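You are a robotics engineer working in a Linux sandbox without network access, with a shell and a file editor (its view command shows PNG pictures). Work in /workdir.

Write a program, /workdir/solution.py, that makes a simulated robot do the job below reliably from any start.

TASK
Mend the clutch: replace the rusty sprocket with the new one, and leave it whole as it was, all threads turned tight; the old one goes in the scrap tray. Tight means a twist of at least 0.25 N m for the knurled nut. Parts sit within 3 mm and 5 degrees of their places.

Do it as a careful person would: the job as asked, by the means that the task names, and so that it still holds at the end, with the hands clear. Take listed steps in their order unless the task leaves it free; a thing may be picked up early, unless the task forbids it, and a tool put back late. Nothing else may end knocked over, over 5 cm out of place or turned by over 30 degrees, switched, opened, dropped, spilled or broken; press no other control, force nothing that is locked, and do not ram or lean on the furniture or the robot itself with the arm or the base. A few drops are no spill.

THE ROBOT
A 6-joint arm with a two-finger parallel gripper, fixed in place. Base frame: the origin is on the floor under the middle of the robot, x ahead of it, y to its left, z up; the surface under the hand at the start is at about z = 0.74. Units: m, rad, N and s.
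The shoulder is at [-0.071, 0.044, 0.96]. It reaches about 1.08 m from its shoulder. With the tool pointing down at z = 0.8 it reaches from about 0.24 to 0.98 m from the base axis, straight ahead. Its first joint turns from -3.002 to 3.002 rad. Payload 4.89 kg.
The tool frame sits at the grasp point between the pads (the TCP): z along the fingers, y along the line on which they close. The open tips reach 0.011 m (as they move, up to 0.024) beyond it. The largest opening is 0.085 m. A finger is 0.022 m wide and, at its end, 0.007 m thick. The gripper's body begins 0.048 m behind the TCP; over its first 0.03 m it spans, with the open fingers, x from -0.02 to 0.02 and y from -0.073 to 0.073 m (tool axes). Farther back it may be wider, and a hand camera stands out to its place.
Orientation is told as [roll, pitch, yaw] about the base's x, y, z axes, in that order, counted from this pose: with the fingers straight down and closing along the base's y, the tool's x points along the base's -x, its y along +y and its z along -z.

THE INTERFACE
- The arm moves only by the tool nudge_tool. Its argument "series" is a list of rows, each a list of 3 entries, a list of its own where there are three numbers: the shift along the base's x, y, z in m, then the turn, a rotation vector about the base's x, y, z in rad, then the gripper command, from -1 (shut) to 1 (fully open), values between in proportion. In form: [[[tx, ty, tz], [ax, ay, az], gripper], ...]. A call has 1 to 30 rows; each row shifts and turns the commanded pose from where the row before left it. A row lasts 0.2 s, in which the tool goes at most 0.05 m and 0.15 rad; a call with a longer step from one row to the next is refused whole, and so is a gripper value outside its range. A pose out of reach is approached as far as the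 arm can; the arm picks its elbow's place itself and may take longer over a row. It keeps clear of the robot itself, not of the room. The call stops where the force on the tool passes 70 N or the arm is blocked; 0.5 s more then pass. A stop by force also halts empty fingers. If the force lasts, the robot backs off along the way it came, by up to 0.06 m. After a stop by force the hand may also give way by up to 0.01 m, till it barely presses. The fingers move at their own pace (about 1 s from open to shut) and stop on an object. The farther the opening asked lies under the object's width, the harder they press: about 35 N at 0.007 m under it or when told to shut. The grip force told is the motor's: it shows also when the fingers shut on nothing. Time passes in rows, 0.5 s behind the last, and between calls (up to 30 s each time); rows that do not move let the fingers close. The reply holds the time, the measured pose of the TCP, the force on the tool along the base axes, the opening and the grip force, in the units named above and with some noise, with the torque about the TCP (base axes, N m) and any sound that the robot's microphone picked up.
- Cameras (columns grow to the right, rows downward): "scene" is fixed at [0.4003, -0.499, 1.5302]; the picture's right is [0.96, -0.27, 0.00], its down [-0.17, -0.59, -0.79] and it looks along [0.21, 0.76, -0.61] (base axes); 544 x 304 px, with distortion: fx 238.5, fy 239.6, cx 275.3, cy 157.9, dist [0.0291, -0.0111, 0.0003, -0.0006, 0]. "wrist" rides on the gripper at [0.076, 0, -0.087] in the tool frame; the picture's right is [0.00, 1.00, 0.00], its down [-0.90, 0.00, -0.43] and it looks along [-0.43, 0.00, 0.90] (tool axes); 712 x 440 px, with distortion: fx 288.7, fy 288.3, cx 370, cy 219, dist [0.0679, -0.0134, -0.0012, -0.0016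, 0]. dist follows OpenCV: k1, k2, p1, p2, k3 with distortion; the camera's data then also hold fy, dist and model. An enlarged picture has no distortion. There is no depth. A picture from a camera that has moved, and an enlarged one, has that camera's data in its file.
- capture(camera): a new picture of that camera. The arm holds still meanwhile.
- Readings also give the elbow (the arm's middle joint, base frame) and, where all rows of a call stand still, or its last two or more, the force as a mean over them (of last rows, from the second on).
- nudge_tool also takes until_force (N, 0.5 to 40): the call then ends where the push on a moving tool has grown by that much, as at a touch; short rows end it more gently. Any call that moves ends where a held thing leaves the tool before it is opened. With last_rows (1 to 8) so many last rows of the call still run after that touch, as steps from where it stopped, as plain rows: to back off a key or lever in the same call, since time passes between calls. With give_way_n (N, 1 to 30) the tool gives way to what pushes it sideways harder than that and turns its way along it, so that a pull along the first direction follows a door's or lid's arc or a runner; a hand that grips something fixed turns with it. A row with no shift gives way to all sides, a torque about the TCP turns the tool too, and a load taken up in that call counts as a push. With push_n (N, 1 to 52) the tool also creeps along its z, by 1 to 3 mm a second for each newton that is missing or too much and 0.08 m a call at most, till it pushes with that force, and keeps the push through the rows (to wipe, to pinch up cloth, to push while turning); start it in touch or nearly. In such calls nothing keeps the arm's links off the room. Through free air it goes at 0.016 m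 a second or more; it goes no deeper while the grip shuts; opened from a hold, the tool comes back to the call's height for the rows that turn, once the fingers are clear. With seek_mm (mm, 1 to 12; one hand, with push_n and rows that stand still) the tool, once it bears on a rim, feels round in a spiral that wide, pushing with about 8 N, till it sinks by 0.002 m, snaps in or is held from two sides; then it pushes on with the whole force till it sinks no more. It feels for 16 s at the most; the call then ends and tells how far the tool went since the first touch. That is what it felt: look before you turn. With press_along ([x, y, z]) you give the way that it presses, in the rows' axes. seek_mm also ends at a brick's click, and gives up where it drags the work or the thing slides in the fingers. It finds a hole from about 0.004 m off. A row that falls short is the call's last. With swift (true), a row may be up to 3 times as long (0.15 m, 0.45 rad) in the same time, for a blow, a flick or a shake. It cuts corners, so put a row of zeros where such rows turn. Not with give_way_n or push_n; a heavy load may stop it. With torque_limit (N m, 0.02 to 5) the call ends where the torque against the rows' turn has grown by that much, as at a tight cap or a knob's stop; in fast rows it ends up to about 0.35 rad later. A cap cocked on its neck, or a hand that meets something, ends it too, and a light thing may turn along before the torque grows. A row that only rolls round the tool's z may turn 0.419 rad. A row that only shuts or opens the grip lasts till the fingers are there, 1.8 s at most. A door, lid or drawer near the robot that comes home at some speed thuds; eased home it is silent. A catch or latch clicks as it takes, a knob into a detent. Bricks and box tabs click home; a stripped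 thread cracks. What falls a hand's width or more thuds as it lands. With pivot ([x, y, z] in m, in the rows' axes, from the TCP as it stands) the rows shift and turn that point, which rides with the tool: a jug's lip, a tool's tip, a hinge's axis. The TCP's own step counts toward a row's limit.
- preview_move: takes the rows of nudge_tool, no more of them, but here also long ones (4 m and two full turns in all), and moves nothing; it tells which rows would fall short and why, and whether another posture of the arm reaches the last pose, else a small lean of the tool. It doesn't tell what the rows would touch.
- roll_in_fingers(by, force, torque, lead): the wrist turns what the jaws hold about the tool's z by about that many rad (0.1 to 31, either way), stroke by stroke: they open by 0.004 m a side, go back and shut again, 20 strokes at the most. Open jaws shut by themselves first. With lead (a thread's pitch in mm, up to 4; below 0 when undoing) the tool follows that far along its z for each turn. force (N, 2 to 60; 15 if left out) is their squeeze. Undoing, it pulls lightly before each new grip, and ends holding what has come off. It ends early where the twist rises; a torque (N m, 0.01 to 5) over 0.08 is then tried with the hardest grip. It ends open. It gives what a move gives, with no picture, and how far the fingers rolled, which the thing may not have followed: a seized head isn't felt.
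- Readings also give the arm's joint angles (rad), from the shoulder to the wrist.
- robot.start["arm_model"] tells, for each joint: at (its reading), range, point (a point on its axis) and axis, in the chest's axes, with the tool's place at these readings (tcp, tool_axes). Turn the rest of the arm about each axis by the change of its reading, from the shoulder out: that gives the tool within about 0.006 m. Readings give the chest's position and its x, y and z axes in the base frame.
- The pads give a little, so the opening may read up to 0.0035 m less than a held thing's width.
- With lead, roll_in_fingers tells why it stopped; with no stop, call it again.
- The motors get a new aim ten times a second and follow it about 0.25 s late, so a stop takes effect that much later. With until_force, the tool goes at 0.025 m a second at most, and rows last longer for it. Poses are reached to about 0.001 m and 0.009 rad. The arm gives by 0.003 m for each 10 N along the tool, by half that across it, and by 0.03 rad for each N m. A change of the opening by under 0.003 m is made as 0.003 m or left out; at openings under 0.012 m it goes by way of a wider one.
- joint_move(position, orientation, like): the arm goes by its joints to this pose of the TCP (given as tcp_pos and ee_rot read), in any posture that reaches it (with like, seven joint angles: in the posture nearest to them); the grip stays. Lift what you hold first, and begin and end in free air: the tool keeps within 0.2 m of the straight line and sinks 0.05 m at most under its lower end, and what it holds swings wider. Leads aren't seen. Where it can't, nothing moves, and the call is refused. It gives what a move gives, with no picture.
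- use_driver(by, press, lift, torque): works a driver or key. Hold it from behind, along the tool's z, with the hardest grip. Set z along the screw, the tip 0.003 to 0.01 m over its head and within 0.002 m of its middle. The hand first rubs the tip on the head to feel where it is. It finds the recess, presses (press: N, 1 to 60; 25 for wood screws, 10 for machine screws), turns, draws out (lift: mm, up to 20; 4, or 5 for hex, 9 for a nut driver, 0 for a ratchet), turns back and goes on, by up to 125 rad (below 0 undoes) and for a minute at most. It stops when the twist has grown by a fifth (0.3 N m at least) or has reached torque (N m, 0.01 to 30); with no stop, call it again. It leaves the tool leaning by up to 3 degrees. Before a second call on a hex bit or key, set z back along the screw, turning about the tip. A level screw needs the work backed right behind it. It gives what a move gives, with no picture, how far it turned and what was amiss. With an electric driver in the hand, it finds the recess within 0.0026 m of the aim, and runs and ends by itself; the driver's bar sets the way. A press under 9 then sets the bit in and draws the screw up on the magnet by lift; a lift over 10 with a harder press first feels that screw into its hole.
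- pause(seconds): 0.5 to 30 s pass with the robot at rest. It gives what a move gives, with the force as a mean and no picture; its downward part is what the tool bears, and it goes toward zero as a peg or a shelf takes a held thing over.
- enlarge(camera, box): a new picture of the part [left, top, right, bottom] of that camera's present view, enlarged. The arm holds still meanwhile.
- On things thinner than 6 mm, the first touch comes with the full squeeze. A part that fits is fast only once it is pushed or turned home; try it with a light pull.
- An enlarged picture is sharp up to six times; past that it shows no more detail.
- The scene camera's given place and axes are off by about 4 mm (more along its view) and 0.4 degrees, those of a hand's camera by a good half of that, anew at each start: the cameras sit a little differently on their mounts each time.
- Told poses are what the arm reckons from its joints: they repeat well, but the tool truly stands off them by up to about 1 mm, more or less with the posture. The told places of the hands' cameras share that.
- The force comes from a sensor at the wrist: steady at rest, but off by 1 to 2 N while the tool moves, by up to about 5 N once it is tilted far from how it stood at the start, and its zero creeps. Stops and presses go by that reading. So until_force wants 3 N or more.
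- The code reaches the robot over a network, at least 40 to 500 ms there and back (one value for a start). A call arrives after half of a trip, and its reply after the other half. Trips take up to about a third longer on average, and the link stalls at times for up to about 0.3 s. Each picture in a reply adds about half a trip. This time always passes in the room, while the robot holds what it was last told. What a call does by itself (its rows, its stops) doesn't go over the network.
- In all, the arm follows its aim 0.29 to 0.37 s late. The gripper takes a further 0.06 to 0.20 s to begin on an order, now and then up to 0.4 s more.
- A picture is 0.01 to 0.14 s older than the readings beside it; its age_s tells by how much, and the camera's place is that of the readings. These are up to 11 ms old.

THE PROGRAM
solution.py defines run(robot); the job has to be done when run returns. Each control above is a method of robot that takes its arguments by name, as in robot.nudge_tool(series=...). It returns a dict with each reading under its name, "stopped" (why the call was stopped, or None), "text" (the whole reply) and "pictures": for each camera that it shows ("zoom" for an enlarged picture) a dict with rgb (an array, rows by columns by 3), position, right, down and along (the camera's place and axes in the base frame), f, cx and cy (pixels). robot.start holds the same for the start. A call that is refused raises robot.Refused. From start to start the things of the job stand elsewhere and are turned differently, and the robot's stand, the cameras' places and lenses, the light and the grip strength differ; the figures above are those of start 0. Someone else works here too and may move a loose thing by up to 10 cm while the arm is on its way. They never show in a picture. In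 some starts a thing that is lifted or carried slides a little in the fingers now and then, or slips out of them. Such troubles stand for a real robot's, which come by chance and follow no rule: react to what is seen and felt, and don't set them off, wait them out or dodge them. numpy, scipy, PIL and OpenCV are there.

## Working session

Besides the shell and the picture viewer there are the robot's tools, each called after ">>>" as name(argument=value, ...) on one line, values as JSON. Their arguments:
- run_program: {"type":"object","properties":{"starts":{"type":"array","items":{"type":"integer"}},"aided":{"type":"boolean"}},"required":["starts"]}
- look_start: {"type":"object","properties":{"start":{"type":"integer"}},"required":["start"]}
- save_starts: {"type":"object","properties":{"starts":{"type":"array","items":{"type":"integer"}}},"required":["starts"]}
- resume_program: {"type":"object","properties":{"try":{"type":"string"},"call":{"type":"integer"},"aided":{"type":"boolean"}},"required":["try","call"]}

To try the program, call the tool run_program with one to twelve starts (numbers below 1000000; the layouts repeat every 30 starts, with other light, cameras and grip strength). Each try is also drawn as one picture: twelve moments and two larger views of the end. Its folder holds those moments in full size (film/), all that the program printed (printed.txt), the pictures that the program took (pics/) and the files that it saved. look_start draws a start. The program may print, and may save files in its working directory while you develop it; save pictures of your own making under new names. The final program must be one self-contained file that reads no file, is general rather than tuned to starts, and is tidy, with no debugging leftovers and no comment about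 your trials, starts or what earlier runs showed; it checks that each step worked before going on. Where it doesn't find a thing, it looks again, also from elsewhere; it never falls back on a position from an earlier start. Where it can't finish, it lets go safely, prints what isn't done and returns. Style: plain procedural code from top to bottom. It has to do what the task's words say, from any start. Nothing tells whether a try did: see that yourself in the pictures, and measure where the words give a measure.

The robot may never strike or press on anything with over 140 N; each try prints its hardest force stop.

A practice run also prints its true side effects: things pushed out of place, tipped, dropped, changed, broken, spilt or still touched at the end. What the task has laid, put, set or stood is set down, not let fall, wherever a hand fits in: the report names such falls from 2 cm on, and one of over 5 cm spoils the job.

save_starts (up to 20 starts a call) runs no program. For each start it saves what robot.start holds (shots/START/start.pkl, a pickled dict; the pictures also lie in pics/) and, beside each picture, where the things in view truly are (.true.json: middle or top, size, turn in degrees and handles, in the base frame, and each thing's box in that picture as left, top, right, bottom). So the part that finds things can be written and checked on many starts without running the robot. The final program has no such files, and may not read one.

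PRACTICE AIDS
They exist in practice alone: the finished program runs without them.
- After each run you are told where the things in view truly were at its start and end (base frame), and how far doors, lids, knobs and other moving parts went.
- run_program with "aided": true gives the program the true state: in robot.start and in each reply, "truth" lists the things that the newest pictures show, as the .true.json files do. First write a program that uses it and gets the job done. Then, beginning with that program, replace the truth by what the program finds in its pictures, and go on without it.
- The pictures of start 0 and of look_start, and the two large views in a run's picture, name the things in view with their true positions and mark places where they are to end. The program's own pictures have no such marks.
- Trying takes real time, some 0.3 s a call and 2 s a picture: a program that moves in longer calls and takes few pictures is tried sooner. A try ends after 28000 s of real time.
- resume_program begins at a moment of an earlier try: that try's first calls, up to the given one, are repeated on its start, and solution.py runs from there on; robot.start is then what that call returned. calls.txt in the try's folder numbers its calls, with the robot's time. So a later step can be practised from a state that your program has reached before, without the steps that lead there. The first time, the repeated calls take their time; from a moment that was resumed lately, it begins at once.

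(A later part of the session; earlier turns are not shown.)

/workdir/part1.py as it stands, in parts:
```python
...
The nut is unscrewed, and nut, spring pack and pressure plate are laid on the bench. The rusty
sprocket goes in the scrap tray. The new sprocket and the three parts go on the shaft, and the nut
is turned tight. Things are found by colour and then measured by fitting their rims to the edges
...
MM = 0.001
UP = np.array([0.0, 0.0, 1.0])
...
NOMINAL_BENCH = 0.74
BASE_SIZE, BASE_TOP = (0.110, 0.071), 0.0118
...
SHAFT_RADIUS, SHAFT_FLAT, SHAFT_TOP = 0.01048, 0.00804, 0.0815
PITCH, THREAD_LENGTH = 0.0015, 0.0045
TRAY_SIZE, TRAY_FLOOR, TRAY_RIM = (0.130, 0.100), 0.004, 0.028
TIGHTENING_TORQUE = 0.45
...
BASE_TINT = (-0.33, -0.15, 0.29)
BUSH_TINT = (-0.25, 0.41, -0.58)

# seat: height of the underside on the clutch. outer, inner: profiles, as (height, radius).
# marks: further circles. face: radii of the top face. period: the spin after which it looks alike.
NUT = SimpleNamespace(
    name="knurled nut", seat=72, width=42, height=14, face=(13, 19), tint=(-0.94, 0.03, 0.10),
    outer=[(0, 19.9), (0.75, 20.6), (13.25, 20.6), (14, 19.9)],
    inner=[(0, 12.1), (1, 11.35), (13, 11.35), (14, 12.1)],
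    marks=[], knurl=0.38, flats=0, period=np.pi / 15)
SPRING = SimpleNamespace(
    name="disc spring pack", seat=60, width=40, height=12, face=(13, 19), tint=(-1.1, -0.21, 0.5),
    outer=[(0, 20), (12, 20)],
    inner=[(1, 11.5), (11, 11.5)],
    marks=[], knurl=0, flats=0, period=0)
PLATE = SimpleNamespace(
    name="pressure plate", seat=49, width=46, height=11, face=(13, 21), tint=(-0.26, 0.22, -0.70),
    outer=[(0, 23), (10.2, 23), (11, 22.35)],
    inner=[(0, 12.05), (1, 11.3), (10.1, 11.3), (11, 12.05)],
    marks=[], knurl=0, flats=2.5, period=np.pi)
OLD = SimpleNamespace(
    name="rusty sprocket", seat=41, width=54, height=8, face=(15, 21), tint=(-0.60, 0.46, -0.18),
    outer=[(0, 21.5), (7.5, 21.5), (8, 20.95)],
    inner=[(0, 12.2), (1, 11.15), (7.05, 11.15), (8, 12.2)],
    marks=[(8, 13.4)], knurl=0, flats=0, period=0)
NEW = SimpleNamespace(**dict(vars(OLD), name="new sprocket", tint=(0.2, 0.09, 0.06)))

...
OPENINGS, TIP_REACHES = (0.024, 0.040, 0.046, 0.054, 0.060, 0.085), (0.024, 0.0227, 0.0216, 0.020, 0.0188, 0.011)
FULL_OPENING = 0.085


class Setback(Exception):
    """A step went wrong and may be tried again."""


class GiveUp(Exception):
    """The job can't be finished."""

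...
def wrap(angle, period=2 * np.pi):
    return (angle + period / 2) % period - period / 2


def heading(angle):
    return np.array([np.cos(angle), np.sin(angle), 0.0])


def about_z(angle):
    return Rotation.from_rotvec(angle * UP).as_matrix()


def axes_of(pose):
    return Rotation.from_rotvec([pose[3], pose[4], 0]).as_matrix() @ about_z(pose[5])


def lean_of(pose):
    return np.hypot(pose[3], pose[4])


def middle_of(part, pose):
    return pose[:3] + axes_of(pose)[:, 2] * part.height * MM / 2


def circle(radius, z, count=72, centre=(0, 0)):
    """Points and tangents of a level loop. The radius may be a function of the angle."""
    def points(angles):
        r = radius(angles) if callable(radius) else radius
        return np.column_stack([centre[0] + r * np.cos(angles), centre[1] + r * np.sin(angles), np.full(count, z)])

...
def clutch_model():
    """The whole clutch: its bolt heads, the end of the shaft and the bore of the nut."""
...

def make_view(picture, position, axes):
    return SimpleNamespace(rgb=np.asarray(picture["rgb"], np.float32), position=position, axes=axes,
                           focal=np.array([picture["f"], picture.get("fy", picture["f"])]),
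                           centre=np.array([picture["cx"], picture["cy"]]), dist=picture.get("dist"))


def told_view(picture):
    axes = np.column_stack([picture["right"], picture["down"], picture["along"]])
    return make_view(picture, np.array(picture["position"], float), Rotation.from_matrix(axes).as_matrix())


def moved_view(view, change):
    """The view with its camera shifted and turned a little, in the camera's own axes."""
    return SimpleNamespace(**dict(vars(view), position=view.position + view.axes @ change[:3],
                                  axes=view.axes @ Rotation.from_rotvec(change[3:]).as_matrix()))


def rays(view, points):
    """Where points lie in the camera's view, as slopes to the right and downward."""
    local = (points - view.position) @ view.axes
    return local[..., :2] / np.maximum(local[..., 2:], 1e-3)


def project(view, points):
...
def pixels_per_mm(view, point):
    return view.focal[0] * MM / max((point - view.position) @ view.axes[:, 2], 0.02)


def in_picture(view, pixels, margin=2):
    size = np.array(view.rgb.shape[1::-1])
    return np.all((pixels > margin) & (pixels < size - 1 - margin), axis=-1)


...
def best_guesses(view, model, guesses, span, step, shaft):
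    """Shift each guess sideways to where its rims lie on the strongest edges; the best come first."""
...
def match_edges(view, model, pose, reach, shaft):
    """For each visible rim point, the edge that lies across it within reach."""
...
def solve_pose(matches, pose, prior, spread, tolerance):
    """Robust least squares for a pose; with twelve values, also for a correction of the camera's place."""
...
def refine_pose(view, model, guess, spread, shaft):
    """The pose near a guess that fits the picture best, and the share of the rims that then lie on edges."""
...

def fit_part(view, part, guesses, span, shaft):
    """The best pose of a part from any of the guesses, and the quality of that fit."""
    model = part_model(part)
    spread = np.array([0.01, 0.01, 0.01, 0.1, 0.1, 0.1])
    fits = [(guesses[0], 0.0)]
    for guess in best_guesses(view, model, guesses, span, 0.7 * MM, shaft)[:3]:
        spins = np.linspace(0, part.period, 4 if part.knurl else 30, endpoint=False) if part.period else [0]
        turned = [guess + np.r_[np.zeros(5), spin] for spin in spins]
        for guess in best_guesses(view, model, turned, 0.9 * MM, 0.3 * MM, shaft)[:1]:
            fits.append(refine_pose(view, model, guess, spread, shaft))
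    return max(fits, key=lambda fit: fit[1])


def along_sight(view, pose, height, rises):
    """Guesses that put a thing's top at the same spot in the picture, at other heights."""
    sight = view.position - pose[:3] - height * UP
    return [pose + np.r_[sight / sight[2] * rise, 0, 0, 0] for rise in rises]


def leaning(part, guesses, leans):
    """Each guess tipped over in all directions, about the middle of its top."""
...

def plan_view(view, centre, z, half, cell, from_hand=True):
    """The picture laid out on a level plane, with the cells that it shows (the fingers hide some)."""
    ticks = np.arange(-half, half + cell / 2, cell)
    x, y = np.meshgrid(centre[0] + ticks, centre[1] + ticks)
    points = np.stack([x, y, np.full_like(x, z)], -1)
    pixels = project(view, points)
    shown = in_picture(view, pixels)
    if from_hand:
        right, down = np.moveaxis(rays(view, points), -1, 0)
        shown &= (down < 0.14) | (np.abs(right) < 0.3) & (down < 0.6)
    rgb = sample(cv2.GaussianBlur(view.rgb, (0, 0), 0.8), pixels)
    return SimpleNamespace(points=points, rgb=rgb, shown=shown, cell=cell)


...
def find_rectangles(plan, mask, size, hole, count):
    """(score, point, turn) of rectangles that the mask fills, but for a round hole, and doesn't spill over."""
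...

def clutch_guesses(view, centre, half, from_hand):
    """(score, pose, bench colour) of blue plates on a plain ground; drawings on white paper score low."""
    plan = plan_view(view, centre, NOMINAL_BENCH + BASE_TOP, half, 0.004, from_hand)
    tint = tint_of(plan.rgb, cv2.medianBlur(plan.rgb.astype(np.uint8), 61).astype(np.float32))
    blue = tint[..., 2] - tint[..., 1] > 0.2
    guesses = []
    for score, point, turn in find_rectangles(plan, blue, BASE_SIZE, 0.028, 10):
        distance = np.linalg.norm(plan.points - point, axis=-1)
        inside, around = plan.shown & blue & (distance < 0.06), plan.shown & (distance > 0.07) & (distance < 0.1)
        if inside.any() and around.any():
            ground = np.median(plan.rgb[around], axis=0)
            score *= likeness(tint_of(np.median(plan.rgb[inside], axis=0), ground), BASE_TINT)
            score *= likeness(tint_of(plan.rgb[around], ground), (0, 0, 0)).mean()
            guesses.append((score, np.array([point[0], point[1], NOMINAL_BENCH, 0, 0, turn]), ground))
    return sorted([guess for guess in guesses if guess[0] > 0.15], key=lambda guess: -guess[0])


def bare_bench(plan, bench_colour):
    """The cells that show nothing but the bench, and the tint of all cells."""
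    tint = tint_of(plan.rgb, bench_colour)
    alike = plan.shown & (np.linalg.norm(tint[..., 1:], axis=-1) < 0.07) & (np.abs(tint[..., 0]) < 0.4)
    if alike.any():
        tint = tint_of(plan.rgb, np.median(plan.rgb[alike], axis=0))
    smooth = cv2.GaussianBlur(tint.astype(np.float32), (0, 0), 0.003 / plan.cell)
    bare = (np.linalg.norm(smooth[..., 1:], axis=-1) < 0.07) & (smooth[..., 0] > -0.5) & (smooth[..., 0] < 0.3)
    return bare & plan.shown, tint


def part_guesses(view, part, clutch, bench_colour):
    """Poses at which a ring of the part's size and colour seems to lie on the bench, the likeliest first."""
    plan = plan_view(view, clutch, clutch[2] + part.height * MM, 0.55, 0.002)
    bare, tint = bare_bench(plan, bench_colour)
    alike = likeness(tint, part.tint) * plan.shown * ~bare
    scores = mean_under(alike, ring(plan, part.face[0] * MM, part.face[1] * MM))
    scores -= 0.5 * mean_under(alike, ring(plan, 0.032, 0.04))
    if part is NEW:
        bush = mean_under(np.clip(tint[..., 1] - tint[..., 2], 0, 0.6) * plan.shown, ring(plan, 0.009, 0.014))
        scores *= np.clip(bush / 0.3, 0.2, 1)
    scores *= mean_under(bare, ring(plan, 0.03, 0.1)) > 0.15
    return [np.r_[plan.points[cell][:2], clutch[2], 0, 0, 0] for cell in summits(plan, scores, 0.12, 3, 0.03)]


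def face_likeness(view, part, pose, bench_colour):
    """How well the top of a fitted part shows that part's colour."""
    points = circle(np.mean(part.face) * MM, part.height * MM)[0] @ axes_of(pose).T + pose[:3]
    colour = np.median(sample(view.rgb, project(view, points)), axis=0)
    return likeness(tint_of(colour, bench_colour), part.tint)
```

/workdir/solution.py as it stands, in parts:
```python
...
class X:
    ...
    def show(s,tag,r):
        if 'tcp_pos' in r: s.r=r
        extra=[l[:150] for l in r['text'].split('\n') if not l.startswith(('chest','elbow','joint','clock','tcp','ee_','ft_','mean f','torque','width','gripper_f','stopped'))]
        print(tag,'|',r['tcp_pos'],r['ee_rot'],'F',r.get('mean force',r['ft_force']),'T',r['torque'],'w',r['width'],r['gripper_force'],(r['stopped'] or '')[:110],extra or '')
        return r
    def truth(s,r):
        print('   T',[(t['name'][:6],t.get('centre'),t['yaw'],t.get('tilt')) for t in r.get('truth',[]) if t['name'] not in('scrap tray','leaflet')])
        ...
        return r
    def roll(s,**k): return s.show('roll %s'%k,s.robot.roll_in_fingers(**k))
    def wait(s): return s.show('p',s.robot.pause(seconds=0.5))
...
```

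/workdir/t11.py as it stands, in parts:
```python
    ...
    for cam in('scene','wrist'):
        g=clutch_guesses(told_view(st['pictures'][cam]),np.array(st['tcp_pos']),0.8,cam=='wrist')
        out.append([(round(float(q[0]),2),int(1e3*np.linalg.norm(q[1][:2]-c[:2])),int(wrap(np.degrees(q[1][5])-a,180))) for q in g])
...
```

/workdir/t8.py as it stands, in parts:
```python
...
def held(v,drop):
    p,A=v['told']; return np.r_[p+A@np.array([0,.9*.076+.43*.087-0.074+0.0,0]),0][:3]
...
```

```bash
cd /workdir && python3 - <<'EOF'
s=open('part1.py').read()
s=s.replace('''def make_view(picture, position, axes):
    return SimpleNamespace(rgb=np.asarray(picture["rgb"], np.float32), position=position, axes=axes,
                           focal=np.array([picture["f"], picture.get("fy", picture["f"])]),
                           centre=np.array([picture["cx"], picture["cy"]]), dist=picture.get("dist"))


def told_view(picture):
    axes = np.column_stack([picture["right"], picture["down"], picture["along"]])
    return make_view(picture, np.array(picture["position"], float), Rotation.from_matrix(axes).as_matrix())
''','''def told_view(picture):
    """A picture with its camera. Below the slope `horizon`, only a `gap` between the fingers is clear."""
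    axes = Rotation.from_matrix(np.column_stack([picture["right"], picture["down"], picture["along"]]))
    return SimpleNamespace(rgb=np.asarray(picture["rgb"], np.float32), dist=picture.get("dist"),
                           position=np.array(picture["position"], float), axes=axes.as_matrix(),
                           focal=np.array([picture["f"], picture.get("fy", picture["f"])]),
                           centre=np.array([picture["cx"], picture["cy"]]), horizon=np.inf, gap=0.0)
''')
s=s.replace('''def plan_view(view, centre, z, half, cell, from_hand=True):
    """The picture laid out on a level plane, with the cells that it shows (the fingers hide some)."""''','''def plan_view(view, centre, z, half, cell):
    """The picture laid out on a level plane, with the cells that it shows."""''')
s=s.replace('''    shown = in_picture(view, pixels)
    if from_hand:
        right, down = np.moveaxis(rays(view, points), -1, 0)
        shown &= (down < 0.14) | (np.abs(right) < 0.3) & (down < 0.6)
''','''    right, down = np.moveaxis(rays(view, points), -1, 0)
    shown = in_picture(view, pixels) & ((down < view.horizon) | (np.abs(right) < view.gap) & (down < 0.6))
''')
s=s.replace("def clutch_guesses(view, centre, half, from_hand):","def clutch_guesses(view, centre, half):").replace("half, 0.004, from_hand)","half, 0.004)")
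s=s.replace("marks=[], knurl=0.38, flats=0, period=np.pi / 15)","marks=[], knurl=0.38, flats=0, period=np.pi / 15, clarity=0.65)")
s=s.replace("""    inner=[(1, 11.5), (11, 11.5)],
    marks=[], knurl=0, flats=0, period=0)""","""    inner=[(1, 11.5), (11, 11.5)],
    marks=[], knurl=0, flats=0, period=0, clarity=0.75)""")
s=s.replace("flats=2.5, period=np.pi)","flats=2.5, period=np.pi, clarity=0.7)")
s=s.replace("marks=[(8, 13.4)], knurl=0, flats=0, period=0)","marks=[(8, 13.4)], knurl=0, flats=0, period=0, clarity=0.5)")
s=s.replace('tint=(0.2, 0.09, 0.06)))','tint=(0.2, 0.09, 0.06), clarity=0.65))')
s=s.replace("# marks: further circles. face: radii of the top face. period: the spin after which it looks alike.","# marks: further circles. face: radii of the top face. period: the spin after which it looks alike.\n# clarity: the share of its rims that a picture shows as edges.")
s=s.replace("return max(fits, key=lambda fit: fit[1])","pose, share = max(fits, key=lambda fit: fit[1])\n    return pose, share / part.clarity")
s=s.replace('"""The best pose of a part from any of the guesses, and the quality of that fit."""','"""The best pose of a part from any of the guesses, and the quality of that fit: about 1 if true."""')
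s=s.replace('BUSH_TINT = (-0.25, 0.41, -0.58)\n','')
s=s.replace('''FULL_OPENING = 0.085
''','''FULL_OPENING = 0.085
FINGER_ROOM = 0.013
TIP_MARGIN = 0.0015
TRAVEL_HEIGHT, SURVEY_HEIGHT = 0.122, 0.31
STROKE = 4.5

# Places from which to look over the bench: ahead of the clutch and to its left.
LOOKOUTS = ((-0.13, 0.0), (-0.02, 0.0), (-0.12, 0.2), (-0.12, -0.2), (-0.22, 0.0))
''')
s+='''

def tray_in(view, clutch, bench_colour):
    """The pose of the red tray, if the picture shows it."""
    plan = plan_view(view, clutch, clutch[2] + TRAY_RIM / 2, 0.6, 0.003)
    bare, tint = bare_bench(plan, bench_colour)
    for _, point, turn in find_rectangles(plan, tint[..., 1] > 0.65, TRAY_SIZE, 0.03, 3):
        around = plan.shown & (np.abs(np.linalg.norm(plan.points - point, axis=-1) - 0.1) < 0.015)
        if around.any() and bare[around].mean() > 0.2:
            return np.array([point[0], point[1], clutch[2], 0, 0, turn])
    return None
'''
open('part1.py','w').write(s)
EOF
cat > part2.py <<'EOF'


# ---------------------------------------------------------------- moving

def tcp(job):
    return np.array(job.now["tcp_pos"], float)


def hand_axes(job):
    """The hand's axes: x away from its camera, y along the line on which it closes, z up."""
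    return Rotation.from_euler("xyz", job.now["ee_rot"]).as_matrix()


def hand_yaw(job):
    return job.now["ee_rot"][2]


def bearing(point):
    return np.arctan2(point[1], point[0])


def nudge(job, shift=(0, 0, 0), turn=(0, 0, 0), stride=0.03, swing=0.14, **limits):
    """Move in even rows. Tells whether the move was stopped; a held part that is lost is a setback."""
    rows = int(max(np.linalg.norm(shift) / stride, np.linalg.norm(turn) / swing)) + 1
    row = [[float(d) / rows for d in shift], [float(d) / rows for d in turn], 2 * job.opening / FULL_OPENING - 1]
    for done in range(0, rows, 30):
        job.now = job.robot.nudge_tool(series=[row] * min(30, rows - done), **limits)
        reason = job.now["stopped"] or ""
        if job.held and ("left the tool" in reason or job.now["width"] < (job.held.width - 5) * MM):
            part, job.held = job.held, None
            raise Setback(f"the {part.name} slipped out of the fingers")
        if reason:
            return True
    return False


def open_fingers(job, opening):
    job.held, job.opening, job.last_opening = None, float(opening), float(opening)
    nudge(job)


def shut_fingers(job, part):
    job.opening = 0.0
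    nudge(job)
    if abs(job.now["width"] - part.width * MM) > 3 * MM:
        raise Setback(f"the fingers didn't close on the {part.name}")


def go(job, position, yaw):
    """Go straight to a position with the fingers down, turning the way that the wrist has room for."""
    here = tcp(job)
    way = (wrap(yaw - bearing(position)) - wrap(hand_yaw(job) - bearing(here))
           + wrap(bearing(position) - bearing(here)))
    turn = Rotation.from_matrix(about_z(yaw) @ hand_axes(job).T).as_rotvec()
    if abs(way - turn[2]) > np.pi:
        turn *= 1 - 2 * np.pi / np.linalg.norm(turn)
    on_the_spot = np.linalg.norm(position - here) < 0.01 and not job.held
    nudge(job, position - here, turn, swing=0.14, stride=0.03) if not on_the_spot else nudge(job, position - here, turn)
    return np.linalg.norm(tcp(job) - position) < 0.005


def lower(job, z, stride=0.005, force=5):
    """Go straight down to a height of the TCP, if above it. Tells whether something was touched."""
    return tcp(job)[2] > z and nudge(job, (z - tcp(job)[2]) * UP, stride=stride, until_force=force)


def rise(job):
    """Go straight up to where the hand and what it holds pass over the clutch."""
    z = job.clutch[2] + TRAVEL_HEIGHT
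    for _ in range(4):
        if tcp(job)[2] > z - 0.003 or not nudge(job, (z - tcp(job)[2]) * UP, stride=0.004, until_force=10):
            return
    raise Setback("the hand is caught on its way up")


def travel(job, point, yaw):
    rise(job)
    goal = np.array([point[0], point[1], job.clutch[2] + TRAVEL_HEIGHT])
    close = np.linalg.norm(goal - tcp(job)) < 0.003 and abs(wrap(yaw - hand_yaw(job))) < 0.02
    if not close and not go(job, goal, yaw):
        raise Setback("a place is out of reach")


def align(job, offset, goal, axes, tolerance):
    """Bring a point that rides with the hand to a goal. The joints stick a little, so it takes a few moves."""
    for attempt in range(10):
        turn = Rotation.from_matrix(axes @ hand_axes(job).T).as_rotvec()
        turned = np.linalg.norm(turn) < 0.008 + 0.001 * attempt
        miss = goal - tcp(job) - (hand_axes(job) if turned else axes) @ offset
        if turned and np.linalg.norm(miss[:2]) < tolerance and abs(miss[2]) < 1.5 * MM:
            return
        gain = 1.0 if np.linalg.norm(miss) > 2 * MM else 0.7
        nudge(job, gain * miss, np.zeros(3) if turned else turn, stride=0.01)


# ---------------------------------------------------------------- looking

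def hand_view(job, picture):
    """A picture of the wrist camera, placed by the arm's readings and the camera's mount."""
    view = told_view(picture)
    view.position = tcp(job) + hand_axes(job) @ job.mount.position
    view.axes = hand_axes(job) @ job.mount.axes
    view.horizon, view.gap = (-0.03, 0.0) if job.held else (0.1, job.now["width"] / 0.28)
    return view


def look(job):
    job.now = job.robot.capture(camera="wrist")
    return hand_view(job, job.now["pictures"]["wrist"])


def look_closely(job, point, half):
    """An enlarged picture that reaches about so far to either side of a point."""
    wide = hand_view(job, job.first_picture)
    size = np.array(wide.rgb.shape[1::-1])
    reach = size * np.clip(half / MM * pixels_per_mm(wide, point) / size[0], 1 / 12, 1 / 2)
    centre = np.clip(project(wide, point), reach, size - reach)
    box = [int(round(edge)) for edge in np.r_[centre - reach, centre + reach]]
    return hand_view(job, job.robot.enlarge(camera="wrist", box=box)["pictures"]["zoom"])


def survey(job, lookout):
    """Look over the bench from high up, and note what isn't bare bench."""
    rise(job)
    if not job.held:
        job.opening = FULL_OPENING
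    go(job, job.clutch[:3] + about_z(job.facing) @ np.r_[lookout, SURVEY_HEIGHT], job.facing)
    view = look(job)
    plan = plan_view(view, job.clutch, job.clutch[2], 0.45, 0.003)
    bare, _ = bare_bench(plan, job.bench_colour)
    taken = ndimage.binary_opening(plan.shown & ~bare, np.ones((3, 3)))
    job.clutter = plan.points[taken] + BASE_TOP * UP
    job.room = SimpleNamespace(points=plan.points, radius=ndimage.distance_transform_edt(plan.shown & ~taken) * plan.cell)
    tray = tray_in(view, job.clutch, job.bench_colour)
    job.tray = job.tray if tray is None else tray
    return view, tray


def measure(job, part, guesses, span):
    """The part's pose if it lies within a span of one of the guesses, level or leaning; else None."""
    middles = np.array([middle_of(part, guess) for guess in guesses])
    view = look_closely(job, middles.mean(axis=0), 0.048 + span + 0.4 * np.ptp(middles[:, 2]))
    pose, quality = fit_part(view, part, guesses, span, job.shaft)
    if quality < 0.85:
        tipped = fit_part(view, part, leaning(part, guesses, (0.15, 0.3, 0.45, 0.6)), span, job.shaft)
        pose, quality = max((pose, quality), tipped, key=lambda fit: fit[1])
    sunk = pose[2] < job.clutch[2] + (part.seat * MM if on_shaft(job, pose) else 0) - 0.006
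    if sunk or quality < 0.6 or face_likeness(view, part, pose, job.bench_colour) < 0.1:
        return None
    return pose


def measure_from_above(job, part, guess):
    travel(job, guess, job.facing if abs(wrap(hand_yaw(job) - job.facing)) > 2 else hand_yaw(job))
    guesses = along_sight(hand_view(job, job.first_picture), guess, part.height * MM, (-0.004, 0, 0.004))
    return measure(job, part, guesses, 0.006)


def measure_on_shaft(job, part):
    travel(job, job.shaft, job.facing)
    heights = np.arange(job.clutch[2] + part.seat * MM, job.shaft[2] + 0.003, 0.004)
    return measure(job, part, [np.r_[job.shaft[:2], z, 0, 0, 0] for z in heights], 0.006)


def search(job, part):
    """Look for a part all over the bench and on the shaft."""
    for lookout in LOOKOUTS:
        view, _ = survey(job, lookout)
        for guess in part_guesses(view, part, job.clutch, job.bench_colour):
            pose = measure(job, part, along_sight(view, guess, part.height * MM, (0, 0.01, 0.02)), 0.007)
            if pose is not None:
                pose = measure_from_above(job, part, pose)
                if pose is not None:
                    return pose
                break
        pose = measure_on_shaft(job, part) if lookout in LOOKOUTS[::2] else None
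        if pose is not None:
            return pose
    raise Setback(f"the {part.name} isn't to be seen")


def locate(job, part):
    """The pose of a part: where it was left or, failing that, wherever it is now."""
    left = job.places.pop(part.name, None)
    pose = None if left is None else measure_from_above(job, part, left)
    job.places[part.name] = search(job, part) if pose is None else pose
    return job.places[part.name]


def find_tray(job):
    for lookout in LOOKOUTS:
        if survey(job, lookout)[1] is not None:
            return
    raise Setback("the scrap tray isn't to be seen")


def find_free_spot(job):
    """A bare place on the robot's side of the clutch, with room for a part and the fingers."""
    for lookout in LOOKOUTS:
        survey(job, lookout)
        apart = job.room.points - job.clutch[:3]
        distance = np.linalg.norm(apart, axis=-1)
        allowed = (apart @ heading(job.facing) < -0.05) & (distance > 0.115) & (job.room.radius > 0.048)
        if allowed.any():
            scores = np.where(allowed, np.minimum(job.room.radius, 0.062) - 0.1 * distance, -np.inf)
            return job.room.points[np.unravel_index(scores.argmax(), scores.shape)]
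    raise GiveUp("there is no free place on the bench")


# ---------------------------------------------------------------- the clutch's place

def fit_clutch(view, guess, span, turns, rises):
    model = clutch_model()
    guesses = [pose + np.r_[np.zeros(5), turn] for pose in along_sight(view, guess, BASE_TOP, rises) for turn in turns]
    spread = np.array([0.01, 0.01, 0.01, 0.01, 0.01, 0.1])
    fits = [(guess, 0.0)]
    for coarse in best_guesses(view, model, guesses, span, 1.2 * MM, None)[:3]:
        turned = [coarse + np.r_[np.zeros(5), turn] for turn in (-0.015, 0, 0.015)]
        for fine in best_guesses(view, model, turned, 2 * MM, 0.5 * MM, None)[:1]:
            fits.append(refine_pose(view, model, fine, spread, None))
    return max(fits, key=lambda fit: fit[1])


def find_clutch(job):
    """Go from the best guesses of the first pictures, then from places round the robot, till it is seen well."""
    start = tcp(job)
    guesses = clutch_guesses(told_view(job.robot.start["pictures"]["scene"]), start, 0.9)
    guesses += clutch_guesses(hand_view(job, job.first_picture), start, 0.7)
    targets = [guess[1][:3] for guess in sorted(guesses, key=lambda guess: -guess[0])[:3]]
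    targets += [0.75 * heading(bearing(start) + turn) for turn in (0, 0.5, 1.0, -0.5, -1.0)]
    high = max(start[2], NOMINAL_BENCH + 0.36)
    go(job, np.r_[start[:2], high], hand_yaw(job))
    for target in targets:
        reach = np.clip(np.linalg.norm(target[:2]) - 0.12, 0.4, 0.7)
        go(job, reach * heading(bearing(target)) + high * UP, bearing(target))
        for _, guess, ground in clutch_guesses(look(job), tcp(job), 0.6)[:3]:
            view = look_closely(job, guess[:3] + 0.03 * UP, 0.12)
            pose, share = fit_clutch(view, guess, 0.022, np.arange(-0.21, 0.22, 0.03), (-0.015, 0, 0.015))
            if share > 0.35:
                job.clutch, job.bench_colour = pose * [1, 1, 1, 0, 0, 1], ground
                job.facing = bearing(pose) + wrap(pose[5] + np.pi / 2 - bearing(pose), np.pi)
                return
    raise GiveUp("the clutch isn't to be seen")


def calibrate(job):
    """Fix the clutch's place and the camera's mount together, from several sides and by touching the nut."""
    model, matches, poses = clutch_model(), [], []
    for ahead, height, turn in ((-0.06, 0.22, 0), (0, 0.13, np.pi / 2), (0, 0.13, -np.pi / 2), (0, 0.13, 0)):
        go(job, job.clutch[:3] + ahead * heading(job.facing) + height * UP, job.facing + turn)
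        view = look_closely(job, job.clutch[:3] + 0.045 * UP, 0.095)
        pose, share = fit_clutch(view, job.clutch, 0.008, (-0.03, 0, 0.03), (-0.005, 0, 0.005))
        if share > 0.35:
            matches.append(match_edges(view, model, pose, 0.3 * MM, None))
            poses.append(pose)
            job.clutch = np.mean(poses, axis=0) * [1, 1, 1, 0, 0, 1]
    if len(matches) < 3:
        raise GiveUp("the clutch can't be measured")
    prior = np.r_[job.clutch, np.zeros(6)]
    spread = np.array([0.01, 0.01, 0.01, 0.002, 0.002, 0.02] + [0.0015] * 3 + [0.003] * 3)
    values = solve_pose(matches, prior, prior, spread, 0.002)

    open_fingers(job, OPENINGS[0])
    align(job, np.zeros(3), values[:3] + 0.12 * UP, about_z(job.facing), 0.5 * MM)
    over_bench = (NUT.seat + NUT.height) * MM + TIP_REACHES[0]
    if not lower(job, values[2] + over_bench - 0.006, stride=0.7 * MM, force=4):
        raise GiveUp("the top of the nut isn't felt where it is seen")
    prior[2], spread[2] = tcp(job)[2] - over_bench, 0.2 * MM

    values = solve_pose(matches, values, prior, spread, 0.2 * MM)
    job.clutch = values[:6] * [1, 1, 1, 0, 0, 1]
    job.shaft = values[:3] + SHAFT_TOP * axes_of(values)[:, 2]
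    job.mount = moved_view(job.mount, values[6:])
    job.places = {part.name: seat_pose(job, part) for part in (NUT, SPRING, PLATE, OLD)}
    rise(job)


def seat_pose(job, part):
    return np.r_[job.shaft[:2], job.clutch[2] + part.seat * MM, 0, 0, job.clutch[5]]


def rest_height(job, part):
    """Where a part comes to rest when it is put on the shaft: the nut at the start of the thread."""
    return seat_pose(job, part)[2] + (THREAD_LENGTH if part is NUT else 0)


def on_shaft(job, pose):
    return np.linalg.norm(pose[:2] - job.shaft[:2]) < 0.006


def is_mounted(job, part, pose):
    return on_shaft(job, pose) and pose[2] < rest_height(job, part) + 1.5 * MM and lean_of(pose) < 0.05


def is_laid_aside(job, part, pose):
    clear = np.linalg.norm(pose[:2] - job.shaft[:2]) > 0.085
    return clear and pose[2] < job.clutch[2] + 0.003 and lean_of(pose) < 0.06


def is_scrapped(job, part, pose):
    if on_shaft(job, pose):
        return False
    tray = tray_in(look(job), job.clutch, job.bench_colour)
    if tray is None:
        return False
    job.tray = tray
    inside = np.abs((pose[:3] - tray[:3]) @ axes_of(tray))
    return np.all(inside < np.r_[np.divide(TRAY_SIZE, 2) - 0.022, TRAY_FLOOR + 0.004])


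# ---------------------------------------------------------------- handling

def rectangle_outline(pose, size, height):
    along = np.linspace(-0.5, 0.5, 30)
    sides = [np.column_stack(pair) for side in (np.full(30, -0.5), np.full(30, 0.5))
             for pair in ((along, side), (side, along))]
    return np.column_stack([np.vstack(sides) * size, np.full(120, height)]) @ axes_of(pose).T + pose[:3]


def intrusion(points, tips, yaw, opening):
    """How deep each point reaches into the room that the fingers, the gripper and its camera need."""
    x, y, z = ((points - tips) @ about_z(yaw)).T
    outside = np.abs(y) - opening / 2
    fingers = np.minimum.reduce([0.016 - np.abs(x), outside + 0.003, 0.011 + 0.6 * z - outside, 5 * z])
    body = np.minimum.reduce([0.045 - np.abs(x), 0.08 - np.abs(y), z - 0.055])
    camera = np.minimum.reduce([x + 0.115, -x, 0.05 - np.abs(y), z - 0.075])
    return np.maximum.reduce([fingers, body, camera, np.zeros(len(points))])


def clear_yaw(job, part, pose):
    """The yaw at which the open fingers fit best round a part at this pose."""
    if on_shaft(job, pose):
        return job.facing
    firm = [rectangle_outline(job.clutch, BASE_SIZE, BASE_TOP)]
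    firm += [circle(r, z, 24)[0] + job.clutch[:3] for r, z in ((0.028, 0.06), (0.021, 0.072), (0.011, SHAFT_TOP))]
    firm += [rectangle_outline(job.tray, TRAY_SIZE, TRAY_RIM)] if job.tray is not None else []
    apart = np.linalg.norm(job.clutter[:, :2] - pose[:2], axis=1)
    clutter = job.clutter[(apart > part.width * MM / 2 + 0.008) & (apart < 0.08)]
    tips = middle_of(part, pose) + (TIP_MARGIN - part.height * MM / 2) * UP
    opening = part.width * MM + FINGER_ROOM

    def cost(yaw):
        blocked = sum(abs(wrap(yaw - other, np.pi)) < 0.4 for other in job.blocked_yaws)
        return (300 * intrusion(np.vstack(firm), tips, yaw, opening).max() + blocked
                + 0.01 * np.count_nonzero(intrusion(clutter, tips, yaw, opening))
                + 5 * max(abs(pose[3:5] @ heading(yaw)[:2]) - 0.03, 0) + 0.3 * abs(yaw - job.facing))

    yaws = job.facing + np.radians(np.arange(-120, 121, 5))
    return min(yaws[np.abs(wrap(yaws - bearing(pose))) < 2.6], key=cost)


def grip_height(part, pose):
    """The TCP's height at which the tips end just above the part's underside."""
    underside = middle_of(part, pose)[2] - part.height * MM / 2
    return underside + TIP_MARGIN + np.interp(part.width * MM, OPENINGS, TIP_REACHES)


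def reach_round(job, part, pose, yaw):
    """Bring the open fingers down on either side of a part. Gives its pose as last seen."""
    rise(job)
    job.opening = job.last_opening = part.width * MM + FINGER_ROOM
    travel(job, middle_of(part, pose), yaw)
    nudge(job)
    if not on_shaft(job, pose):
        if lower(job, grip_height(part, pose) + 0.03):
            job.blocked_yaws.append(yaw)
            raise Setback(f"something stands over the {part.name}")
        pose = measure(job, part, [pose], 0.004)
        if pose is None:
            raise Setback(f"the {part.name} is no longer where it was")
    pose = np.r_[pose[:2], max(pose[2], job.clutch[2]), pose[3:]]
    align(job, np.zeros(3), np.r_[middle_of(part, pose)[:2], tcp(job)[2]], about_z(yaw), 0.5 * MM)
    z = grip_height(part, pose)
    if lower(job, z + part.height * MM + 0.002) or lower(job, z, stride=0.002):
        job.blocked_yaws.append(yaw)
        raise Setback(f"something is in the fingers' way at the {part.name}")
    if abs(z - tcp(job)[2]) > 0.6 * MM:
        nudge(job, (z - tcp(job)[2]) * UP)
    return pose


def pick_up(job, part, pose):
    pose = reach_round(job, part, pose, clear_yaw(job, part, pose))
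    shut_fingers(job, part)
    job.held = part
    job.offset = (pose[:3] - tcp(job)) @ hand_axes(job) * [1, 0, 1]
    if part is NUT and on_shaft(job, pose):
        unscrew(job)
    rise(job)


def underside(job):
    """The middle of the held part's underside."""
    return tcp(job) + hand_axes(job) @ job.offset


def lower_part(job, z, stride, force):
    return lower(job, tcp(job)[2] + z - underside(job)[2], stride, force)


def set_down(job, part, z):
    """Lower the held part till it touches at about this height, and let go."""
    touched = lower_part(job, z + 0.012, 0.005, 5) or lower_part(job, z - 0.008, 0.001, 4)
    if not touched or underside(job)[2] > z + 0.015:
        rise(job)
        raise Setback(f"the {part.name} doesn't come to rest where it should")
    job.places[part.name] = np.r_[underside(job)[:2], z, 0, 0, 0]
    open_fingers(job, part.width * MM + FINGER_ROOM)
    rise(job)


def lay_aside(job, part):
    spot, job.spot = find_free_spot(job) if job.spot is None else job.spot, None
    travel(job, spot, job.facing)
    set_down(job, part, job.clutch[2])


def lay_in_tray(job, part):
    if job.tray is None:
        find_tray(job)
    for _ in range(5):
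        goal = job.tray + np.r_[TRAY_FLOOR * UP, 0, 0, 0]
        travel(job, goal, clear_yaw(job, part, goal))
        tray = tray_in(look(job), job.clutch, job.bench_colour)
        if tray is None:
            find_tray(job)
            continue
        steady = np.linalg.norm(tray[:2] - goal[:2]) < 0.007 and abs(wrap(tray[5] - goal[5], np.pi)) < 0.2
        job.tray = tray
        if steady:
            return set_down(job, part, goal[2])
    raise Setback("the scrap tray can't be made out")


def slide_down(job, part):
    """Feel the held part on to the shaft and carry it down. Tells whether it got to its rest."""
    rest = rest_height(job, part)
    for force in (4, 5, 6):
        stages = ((job.shaft[2] - 0.004, 0.5 * MM), (rest + 0.003, 2.5 * MM), (rest - 0.003, 0.7 * MM))
        for z, stride in stages:
            if lower_part(job, z, stride, force):
                break
        if underside(job)[2] < rest + 1.2 * MM:
            return True
    return False


def put_on_shaft(job, part):
    """See how the part lies in the fingers, set it square over the shaft and slide it on."""
    travel(job, job.shaft, job.facing)
    aims = [(0, 0), (0, 0), (0.6, 0), (-0.6, 0), (0, 0.6), (0, -0.6)]
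    for _ in range(len(aims) + 2):
        guess = np.r_[underside(job), 0, 0, 0]
        pose = measure(job, part, [guess + np.r_[dz * UP, 0, 0, 0] for dz in (-0.006, -0.003, 0, 0.003)], 0.005)
        if pose is None:
            raise Setback(f"the {part.name} can't be made out in the fingers")
        job.offset = (pose[:3] - tcp(job)) @ hand_axes(job)
        twist = wrap(job.clutch[5] - pose[5], np.pi) if part.flats else 0.0
        axes = about_z(twist) @ Rotation.from_rotvec([-pose[3], -pose[4], 0]).as_matrix() @ hand_axes(job)
        if axes[2, 2] < np.cos(0.12) or job.offset[2] < -0.031 or abs(job.offset[0]) > 0.007:
            raise Setback(f"the {part.name} has shifted in the fingers")
        if abs(twist) > 0.1:
            travel(job, job.shaft, hand_yaw(job) + twist)
            continue
        aim = about_z(job.facing) @ np.r_[aims.pop(0), 0] * MM
        align(job, job.offset, job.shaft + aim + 0.004 * UP, axes, 0.25 * MM)
        if slide_down(job, part):
            job.places[part.name] = np.r_[job.shaft[:2], rest_height(job, part), 0, 0, 0]
            open_fingers(job, part.width * MM + FINGER_ROOM)
            return rise(job)
        rise(job)
        if not aims:
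            break
    raise Setback(f"the {part.name} doesn't go on the shaft")


def get_clear(job):
    """Leave the hand empty and in free air. A part that is being carried is laid on the bench."""
    for _ in range(3):
        try:
            if job.held and underside(job)[2] > job.shaft[2]:
                lay_aside(job, job.held)
            open_fingers(job, job.last_opening)
            return rise(job)
        except Setback as trouble:
            print(f"While getting clear: {trouble}.")
    raise GiveUp("the hand can't get clear")


def move_part(job, part, deliver, is_there):
    """Pick a part up and deliver it, till it is seen to be where it belongs."""
    job.blocked_yaws = []
    for _ in range(12):
        try:
            if job.spot is None:
                job.spot = find_free_spot(job)
            pose = locate(job, part)
            if is_there(job, part, pose):
                return
            pick_up(job, part, pose)
            deliver(job, part)
        except Setback as trouble:
            print(f"Trying again: {trouble}.")
            get_clear(job)
    raise GiveUp(f"the {part.name} can't be brought to its place")


# ---------------------------------------------------------------- the nut

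def regrip_nut(job, z, side):
    """Let go, wind the wrist to one end of a stroke and grip the nut again."""
    open_fingers(job, NUT.width * MM + FINGER_ROOM)
    go(job, np.r_[job.shaft[:2], z], bearing(job.shaft) + side * STROKE / 2)
    shut_fingers(job, NUT)


def unscrew(job):
    """Undo the gripped nut stroke by stroke, till a light pull lifts it."""
    start = tcp(job)[2]
    top = grip_height(NUT, seat_pose(job, NUT)) + THREAD_LENGTH
    climb = PITCH * STROKE / (2 * np.pi)
    for stroke in range(9):
        if not nudge(job, 0.005 * UP, stride=0.6 * MM, until_force=5):
            return
        z = min(start + stroke * climb, top)
        job.held = None
        if stroke in (0, 6):
            nudge(job, (z - tcp(job)[2]) * UP)
            job.now = job.robot.roll_in_fingers(by=-0.8, force=60, lead=-PITCH / MM)
        regrip_nut(job, z, -1)
        job.held = NUT
        nudge(job, climb * UP, STROKE * UP, swing=0.25)
    raise Setback("the nut doesn't come off its thread")


def nut_gap(job, z):
    """How far the nut, expected at about this height, stands above its seat."""
    seat = seat_pose(job, NUT)
    pose = measure(job, NUT, [np.r_[seat[:2], z + dz, seat[3:]] for dz in (-0.002, 0, 0.002)], 0.002)
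    if pose is None or not on_shaft(job, pose):
        raise Setback("the nut isn't seen on the shaft")
    return pose[2] - seat[2]


def screw_tight(job):
    """Run the nut down to its seat, then tighten it till the wrist feels the torque."""
    seat = seat_pose(job, NUT)
    gap, climb = job.places[NUT.name][2] - seat[2], PITCH * STROKE / (2 * np.pi)
    reach_round(job, NUT, seat + np.r_[gap * UP, 0, 0, 0], job.facing)
    for _ in range(9):
        regrip_nut(job, grip_height(NUT, seat) + max(gap, 0), 1)
        nudge(job, -MM * UP)
        nudge(job, -climb * UP, -STROKE * UP, swing=0.151, torque_limit=0.15)
        resisted = bool(job.now["stopped"])
        open_fingers(job, NUT.width * MM + FINGER_ROOM)
        gap = nut_gap(job, seat[2] + max(gap - climb, 0))
        if resisted and gap < 1.2 * MM:
            break
    else:
        raise Setback("the nut doesn't run down to its seat")
    go(job, np.r_[job.shaft[:2], grip_height(NUT, seat)], job.facing)
    for _ in range(4):
        job.now = job.robot.roll_in_fingers(by=1.5, force=30, torque=TIGHTENING_TORQUE, lead=PITCH / MM)
        if "rose to the torque" in (job.now["stopped"] or ""):
            break
    else:
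        raise Setback("the nut doesn't get tight")
    open_fingers(job, NUT.width * MM + FINGER_ROOM)
    travel(job, job.shaft, job.facing)
    if nut_gap(job, seat[2]) > 1.2 * MM:
        raise Setback("the nut is tight but not on its seat")


def fit_nut(job):
    for _ in range(3):
        move_part(job, NUT, put_on_shaft, is_mounted)
        try:
            return screw_tight(job)
        except Setback as trouble:
            print(f"Starting the nut anew: {trouble}.")
            get_clear(job)
            move_part(job, NUT, lay_aside, is_laid_aside)
    raise GiveUp("the nut can't be turned tight")


# ---------------------------------------------------------------- the job

def begin(robot):
    """What the program knows and holds; the camera's mount starts out as told."""
    job = SimpleNamespace(robot=robot, now=robot.start, first_picture=robot.start["pictures"]["wrist"],
                          opening=FULL_OPENING, last_opening=FULL_OPENING, held=None, offset=None,
                          clutch=None, shaft=None, facing=None, bench_colour=None, tray=None, spot=None,
                          clutter=None, room=None, places={}, blocked_yaws=[])
    camera = told_view(job.first_picture)
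    job.mount = SimpleNamespace(position=(camera.position - tcp(job)) @ hand_axes(job),
                                axes=hand_axes(job).T @ camera.axes)
    return job


def run(robot):
    job = begin(robot)
    steps = [("find the clutch", find_clutch, ()),
             ("measure the clutch", calibrate, ()),
             ("take off the knurled nut", move_part, (NUT, lay_aside, is_laid_aside)),
             ("take off the disc spring pack", move_part, (SPRING, lay_aside, is_laid_aside)),
             ("take off the pressure plate", move_part, (PLATE, lay_aside, is_laid_aside)),
             ("put the rusty sprocket in the scrap tray", move_part, (OLD, lay_in_tray, is_scrapped)),
             ("put on the new sprocket", move_part, (NEW, put_on_shaft, is_mounted)),
             ("put on the pressure plate", move_part, (PLATE, put_on_shaft, is_mounted)),
             ("put on the disc spring pack", move_part, (SPRING, put_on_shaft, is_mounted)),
             ("screw the knurled nut tight", fit_nut, ()),
             ("see that the rusty sprocket is still in the tray", move_part, (OLD, lay_in_tray, is_scrapped))]
    try:
        while steps:
            _, step, arguments = steps[0]
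            step(job, *arguments)
            steps.pop(0)
        print("The clutch is mended.")
    except (GiveUp, Setback, robot.Refused) as trouble:
        print(f"Stopping: {trouble}. Not done: {'; '.join(text for text, _, _ in steps)}.")
    try:
        if job.clutch is not None:
            get_clear(job)
            go(job, job.clutch[:3] + about_z(job.facing) @ np.r_[LOOKOUTS[0], SURVEY_HEIGHT], job.facing)
    except (GiveUp, robot.Refused) as trouble:
        print(f"The hand isn't clear: {trouble}.")
EOF
python3 - <<'EOF'
s=open('/workdir/part2.py').read()
s=s.replace('''    on_the_spot = np.linalg.norm(position - here) < 0.01 and not job.held
    nudge(job, position - here, turn, swing=0.14, stride=0.03) if not on_the_spot else nudge(job, position - here, turn)
''','''    nudge(job, position - here, turn)
''')
open('/workdir/part2.py','w').write(s)
EOF
cat > devtail.py <<'EOF'


# ======== development tracing only ========
import time as _time, pickle as _pickle, traceback as _tb
np.set_printoptions(suppress=True, linewidth=220, legacy='1.25')
_S = SimpleNamespace(n=0, job=None, truth={}, fits=[], log=open('trace.txt', 'w'))
def _p(*a):
    print('#%d' % _S.n, *a, file=_S.log, flush=True)
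def _mm(x): return None if x is None else np.round(np.asarray(x) * 1e3, 1)
class _Robot:
    def __init__(s, r): s.r = r; s.start = r.start; s.Refused = r.Refused
    def __getattr__(s, name):
        def call(**k):
            k = _inject(name, k)
            r = getattr(s.r, name)(**k); _S.n += 1
            for t in r.get('truth', []):
                if 'centre' in t: _S.truth[t['name']] = t
            heard = [l for l in r['text'].split('\n') if 'heard' in l or 'short' in l or 'hardest' in l]
            if r.get('stopped') or heard or name == 'roll_in_fingers':
                _p('  ', name[:5], _mm(r['tcp_pos']), r['ee_rot'], 'F', r['ft_force'], 'T', r['torque'], r['width'], (r['stopped'] or '')[:60].replace('stopped in ', '').replace('the force on the tool changed by as much', 'touch'), [h[:90] for h in heard] or '', r.get('fingers rolled', ''))
            return r
        return call
def _inject(name, k): return k
def _wrap(name, after=None, before=None):
    f = globals()[name]
    def g(*a, **k):
        if before: before(*a, **k)
        r = f(*a, **k)
        if after: after(r, *a, **k)
        return r
    globals()[name] = g
def _tr(part, pose):
    t = _S.truth.get(part.name)
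    return '' if t is None or pose is None else ('true-', _mm(middle_of(part, pose) - t['centre']), t['tilt'])
_wrap('fit_part', lambda r, view, part, guesses, span, shaft: _S.fits.append((round(r[1], 2), round(float(face_likeness(view, part, r[0], _S.job.bench_colour)), 2))))
def _m(r, job, part, guesses, span):
    _p('measure', part.name[:6], 'held' if job.held else '', _mm(r), _S.fits, _tr(part, r)); _S.fits.clear()
_wrap('measure', _m)
_wrap('fit_clutch', lambda r, *a: _p('clutch', _mm(r[0]), round(r[1], 2)))
_wrap('calibrate', lambda r, job: (_p('calibrated', _mm(job.clutch), _mm(job.shaft), _mm(job.mount.position), job.bench_colour), _pickle.dump({k: v for k, v in vars(job).items() if k in ('clutch', 'shaft', 'mount', 'facing', 'bench_colour')}, open('job.pkl', 'wb'))))
_wrap('tray_in', lambda r, *a: _p('tray', _mm(r), _S.truth.get('scrap tray', {}).get('centre', '')))
_wrap('find_free_spot', lambda r, job: _p('spot', _mm(r)))
_wrap('part_guesses', lambda r, view, part, *a: _p('guesses', part.name[:6], [_mm(g[:2]) for g in r]))
_wrap('clear_yaw', lambda r, job, *a: abs(r - job.facing) > 0.01 and _p('yaw', round(np.degrees(r - job.facing))))
_wrap('pick_up', lambda r, job, part, pose: _p('picked', part.name[:6], _mm(job.offset), job.now['width']))
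_wrap('slide_down', lambda r, job, part: _p('slide', r, _mm(underside(job) - np.r_[job.shaft[:2], rest_height(job, part)])), lambda job, part: _p('aligned', _mm(underside(job) - job.shaft), 'offset', _mm(job.offset), job.now['ee_rot']))
_wrap('move_part', None, lambda job, part, deliver, ok: _p('==', part.name, deliver.__name__, job.now['clock']))
_wrap('get_clear', None, lambda job: _p('get_clear', _tb.format_exc().strip().split('\n')[-1]))
_wrap('begin', lambda r, robot: setattr(_S, 'job', r))
_run = run
def run(robot):
    _run(_Robot(robot))
EOF
cat > build.sh <<'EOF'
#!/bin/bash
cd /workdir
if [ "$1" = final ]; then cat part1.py part2.py > solution.py; else cat part1.py part2.py devtail.py $2 > solution.py; fi
cat part1.py part2.py > core.py
python3 -m py_compile solution.py && wc -l solution.py
EOF
chmod +x build.sh; ./build.sh dev; python3 -m pyflakes core.py 2>/dev/null | head
```

```text
1150 solution.py
```

>>> run_program(starts=[0], aided=true)

```text
start 0: the program crashed; ended at 5 s after 3 calls; force stops 0; side effects: none; picture: runs/019_start0/film.png
truly, at the start (base frame, m): new sprocket middle [0.62, 0.57, 0.764], turned 0.0 degrees; pressure plate middle [0.43, 0.6, 0.794], turned 0.0 degrees; disc spring pack middle [0.43, 0.6, 0.806], turned 0.0 degrees; knurled nut middle [0.43, 0.6, 0.819], turned 0.0 degrees; rusty sprocket middle [0.43, 0.6, 0.785], turned 0.0 degrees; scrap tray top [0.276, 0.563, 0.744], turned 3.0 degrees; scrap tray middle [0.276, 0.563, 0.754], turned 3.0 degrees
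truly, at the end (base frame, m): new sprocket middle [0.62, 0.57, 0.764], turned 0.0 degrees; pressure plate middle [0.43, 0.6, 0.794], turned 0.0 degrees; disc spring pack middle [0.43, 0.6, 0.806], turned 0.0 degrees; knurled nut middle [0.43, 0.6, 0.819], turned 0.0 degrees; rusty sprocket middle [0.43, 0.6, 0.785], turned 0.0 degrees; scrap tray top [0.276, 0.563, 0.744], turned 3.0 degrees; scrap tray middle [0.276, 0.563, 0.754], turned 3.0 degrees
Traceback (most recent call last):
  File "solution.py", line 1150, in run
    _run(_Robot(robot))
    ~~~~^^^^^^^^^^^^^^^
  File "solution.py", line 1088, in run
    step(job, *arguments)
    ~~~~^^^^^^^^^^^^^^^^^
  File "solution.py", line 708, in find_clutch
    for _, guess, ground in clutch_guesses(look(job), tcp(job), 0.6)[:3]:
                                           ~~~~^^^^^
  File "solution.py", line 581, in look
    return hand_view(job, job.now["pictures"]["wrist"])
  File "solution.py", line 573, in hand_view
    view.position = tcp(job) + hand_axes(job) @ job.mount.position
                    ~~~^^^^^
  File "solution.py", line 479, in tcp
    return np.array(job.now["tcp_pos"], float)
                    ~~~~~~~^^^^^^^^^^^
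KeyError: 'tcp_pos'
```

```bash
cd /workdir && python3 - <<'EOF'
s=open('part2.py').read()
s=s.replace('''    job.now = job.robot.capture(camera="wrist")
    return hand_view(job, job.now["pictures"]["wrist"])''','''    return hand_view(job, job.robot.capture(camera="wrist")["pictures"]["wrist"])''')
open('part2.py','w').write(s)
EOF
./build.sh dev
```

```text
1149 solution.py
```

>>> run_program(starts=[0], aided=true)

```text
start 0: the program ran to its end; ended at 613 s after 289 calls; force stops 0; side effects: none; picture: runs/020_start0/film.png
truly, at the start (base frame, m): new sprocket middle [0.62, 0.57, 0.764], turned 0.0 degrees; pressure plate middle [0.43, 0.6, 0.794], turned 0.0 degrees; disc spring pack middle [0.43, 0.6, 0.806], turned 0.0 degrees; knurled nut middle [0.43, 0.6, 0.819], turned 0.0 degrees; rusty sprocket middle [0.43, 0.6, 0.785], turned 0.0 degrees; scrap tray top [0.276, 0.563, 0.744], turned 3.0 degrees; scrap tray middle [0.276, 0.563, 0.754], turned 3.0 degrees
truly, at the end (base frame, m): new sprocket middle [0.43, 0.6, 0.785], turned 0.0 degrees; pressure plate middle [0.43, 0.6, 0.795], turned 0.0 degrees; disc spring pack middle [0.431, 0.6, 0.806], turned 0.0 degrees; knurled nut middle [0.43, 0.6, 0.819], turned 161.0 degrees; rusty sprocket middle [0.271, 0.566, 0.748], turned -10.0 degrees; scrap tray top [0.276, 0.563, 0.744], turned 3.0 degrees; scrap tray middle [0.276, 0.563, 0.754], turned 3.0 degrees
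Trying again: the disc spring pack is no longer where it was.
The clutch is mended.
```

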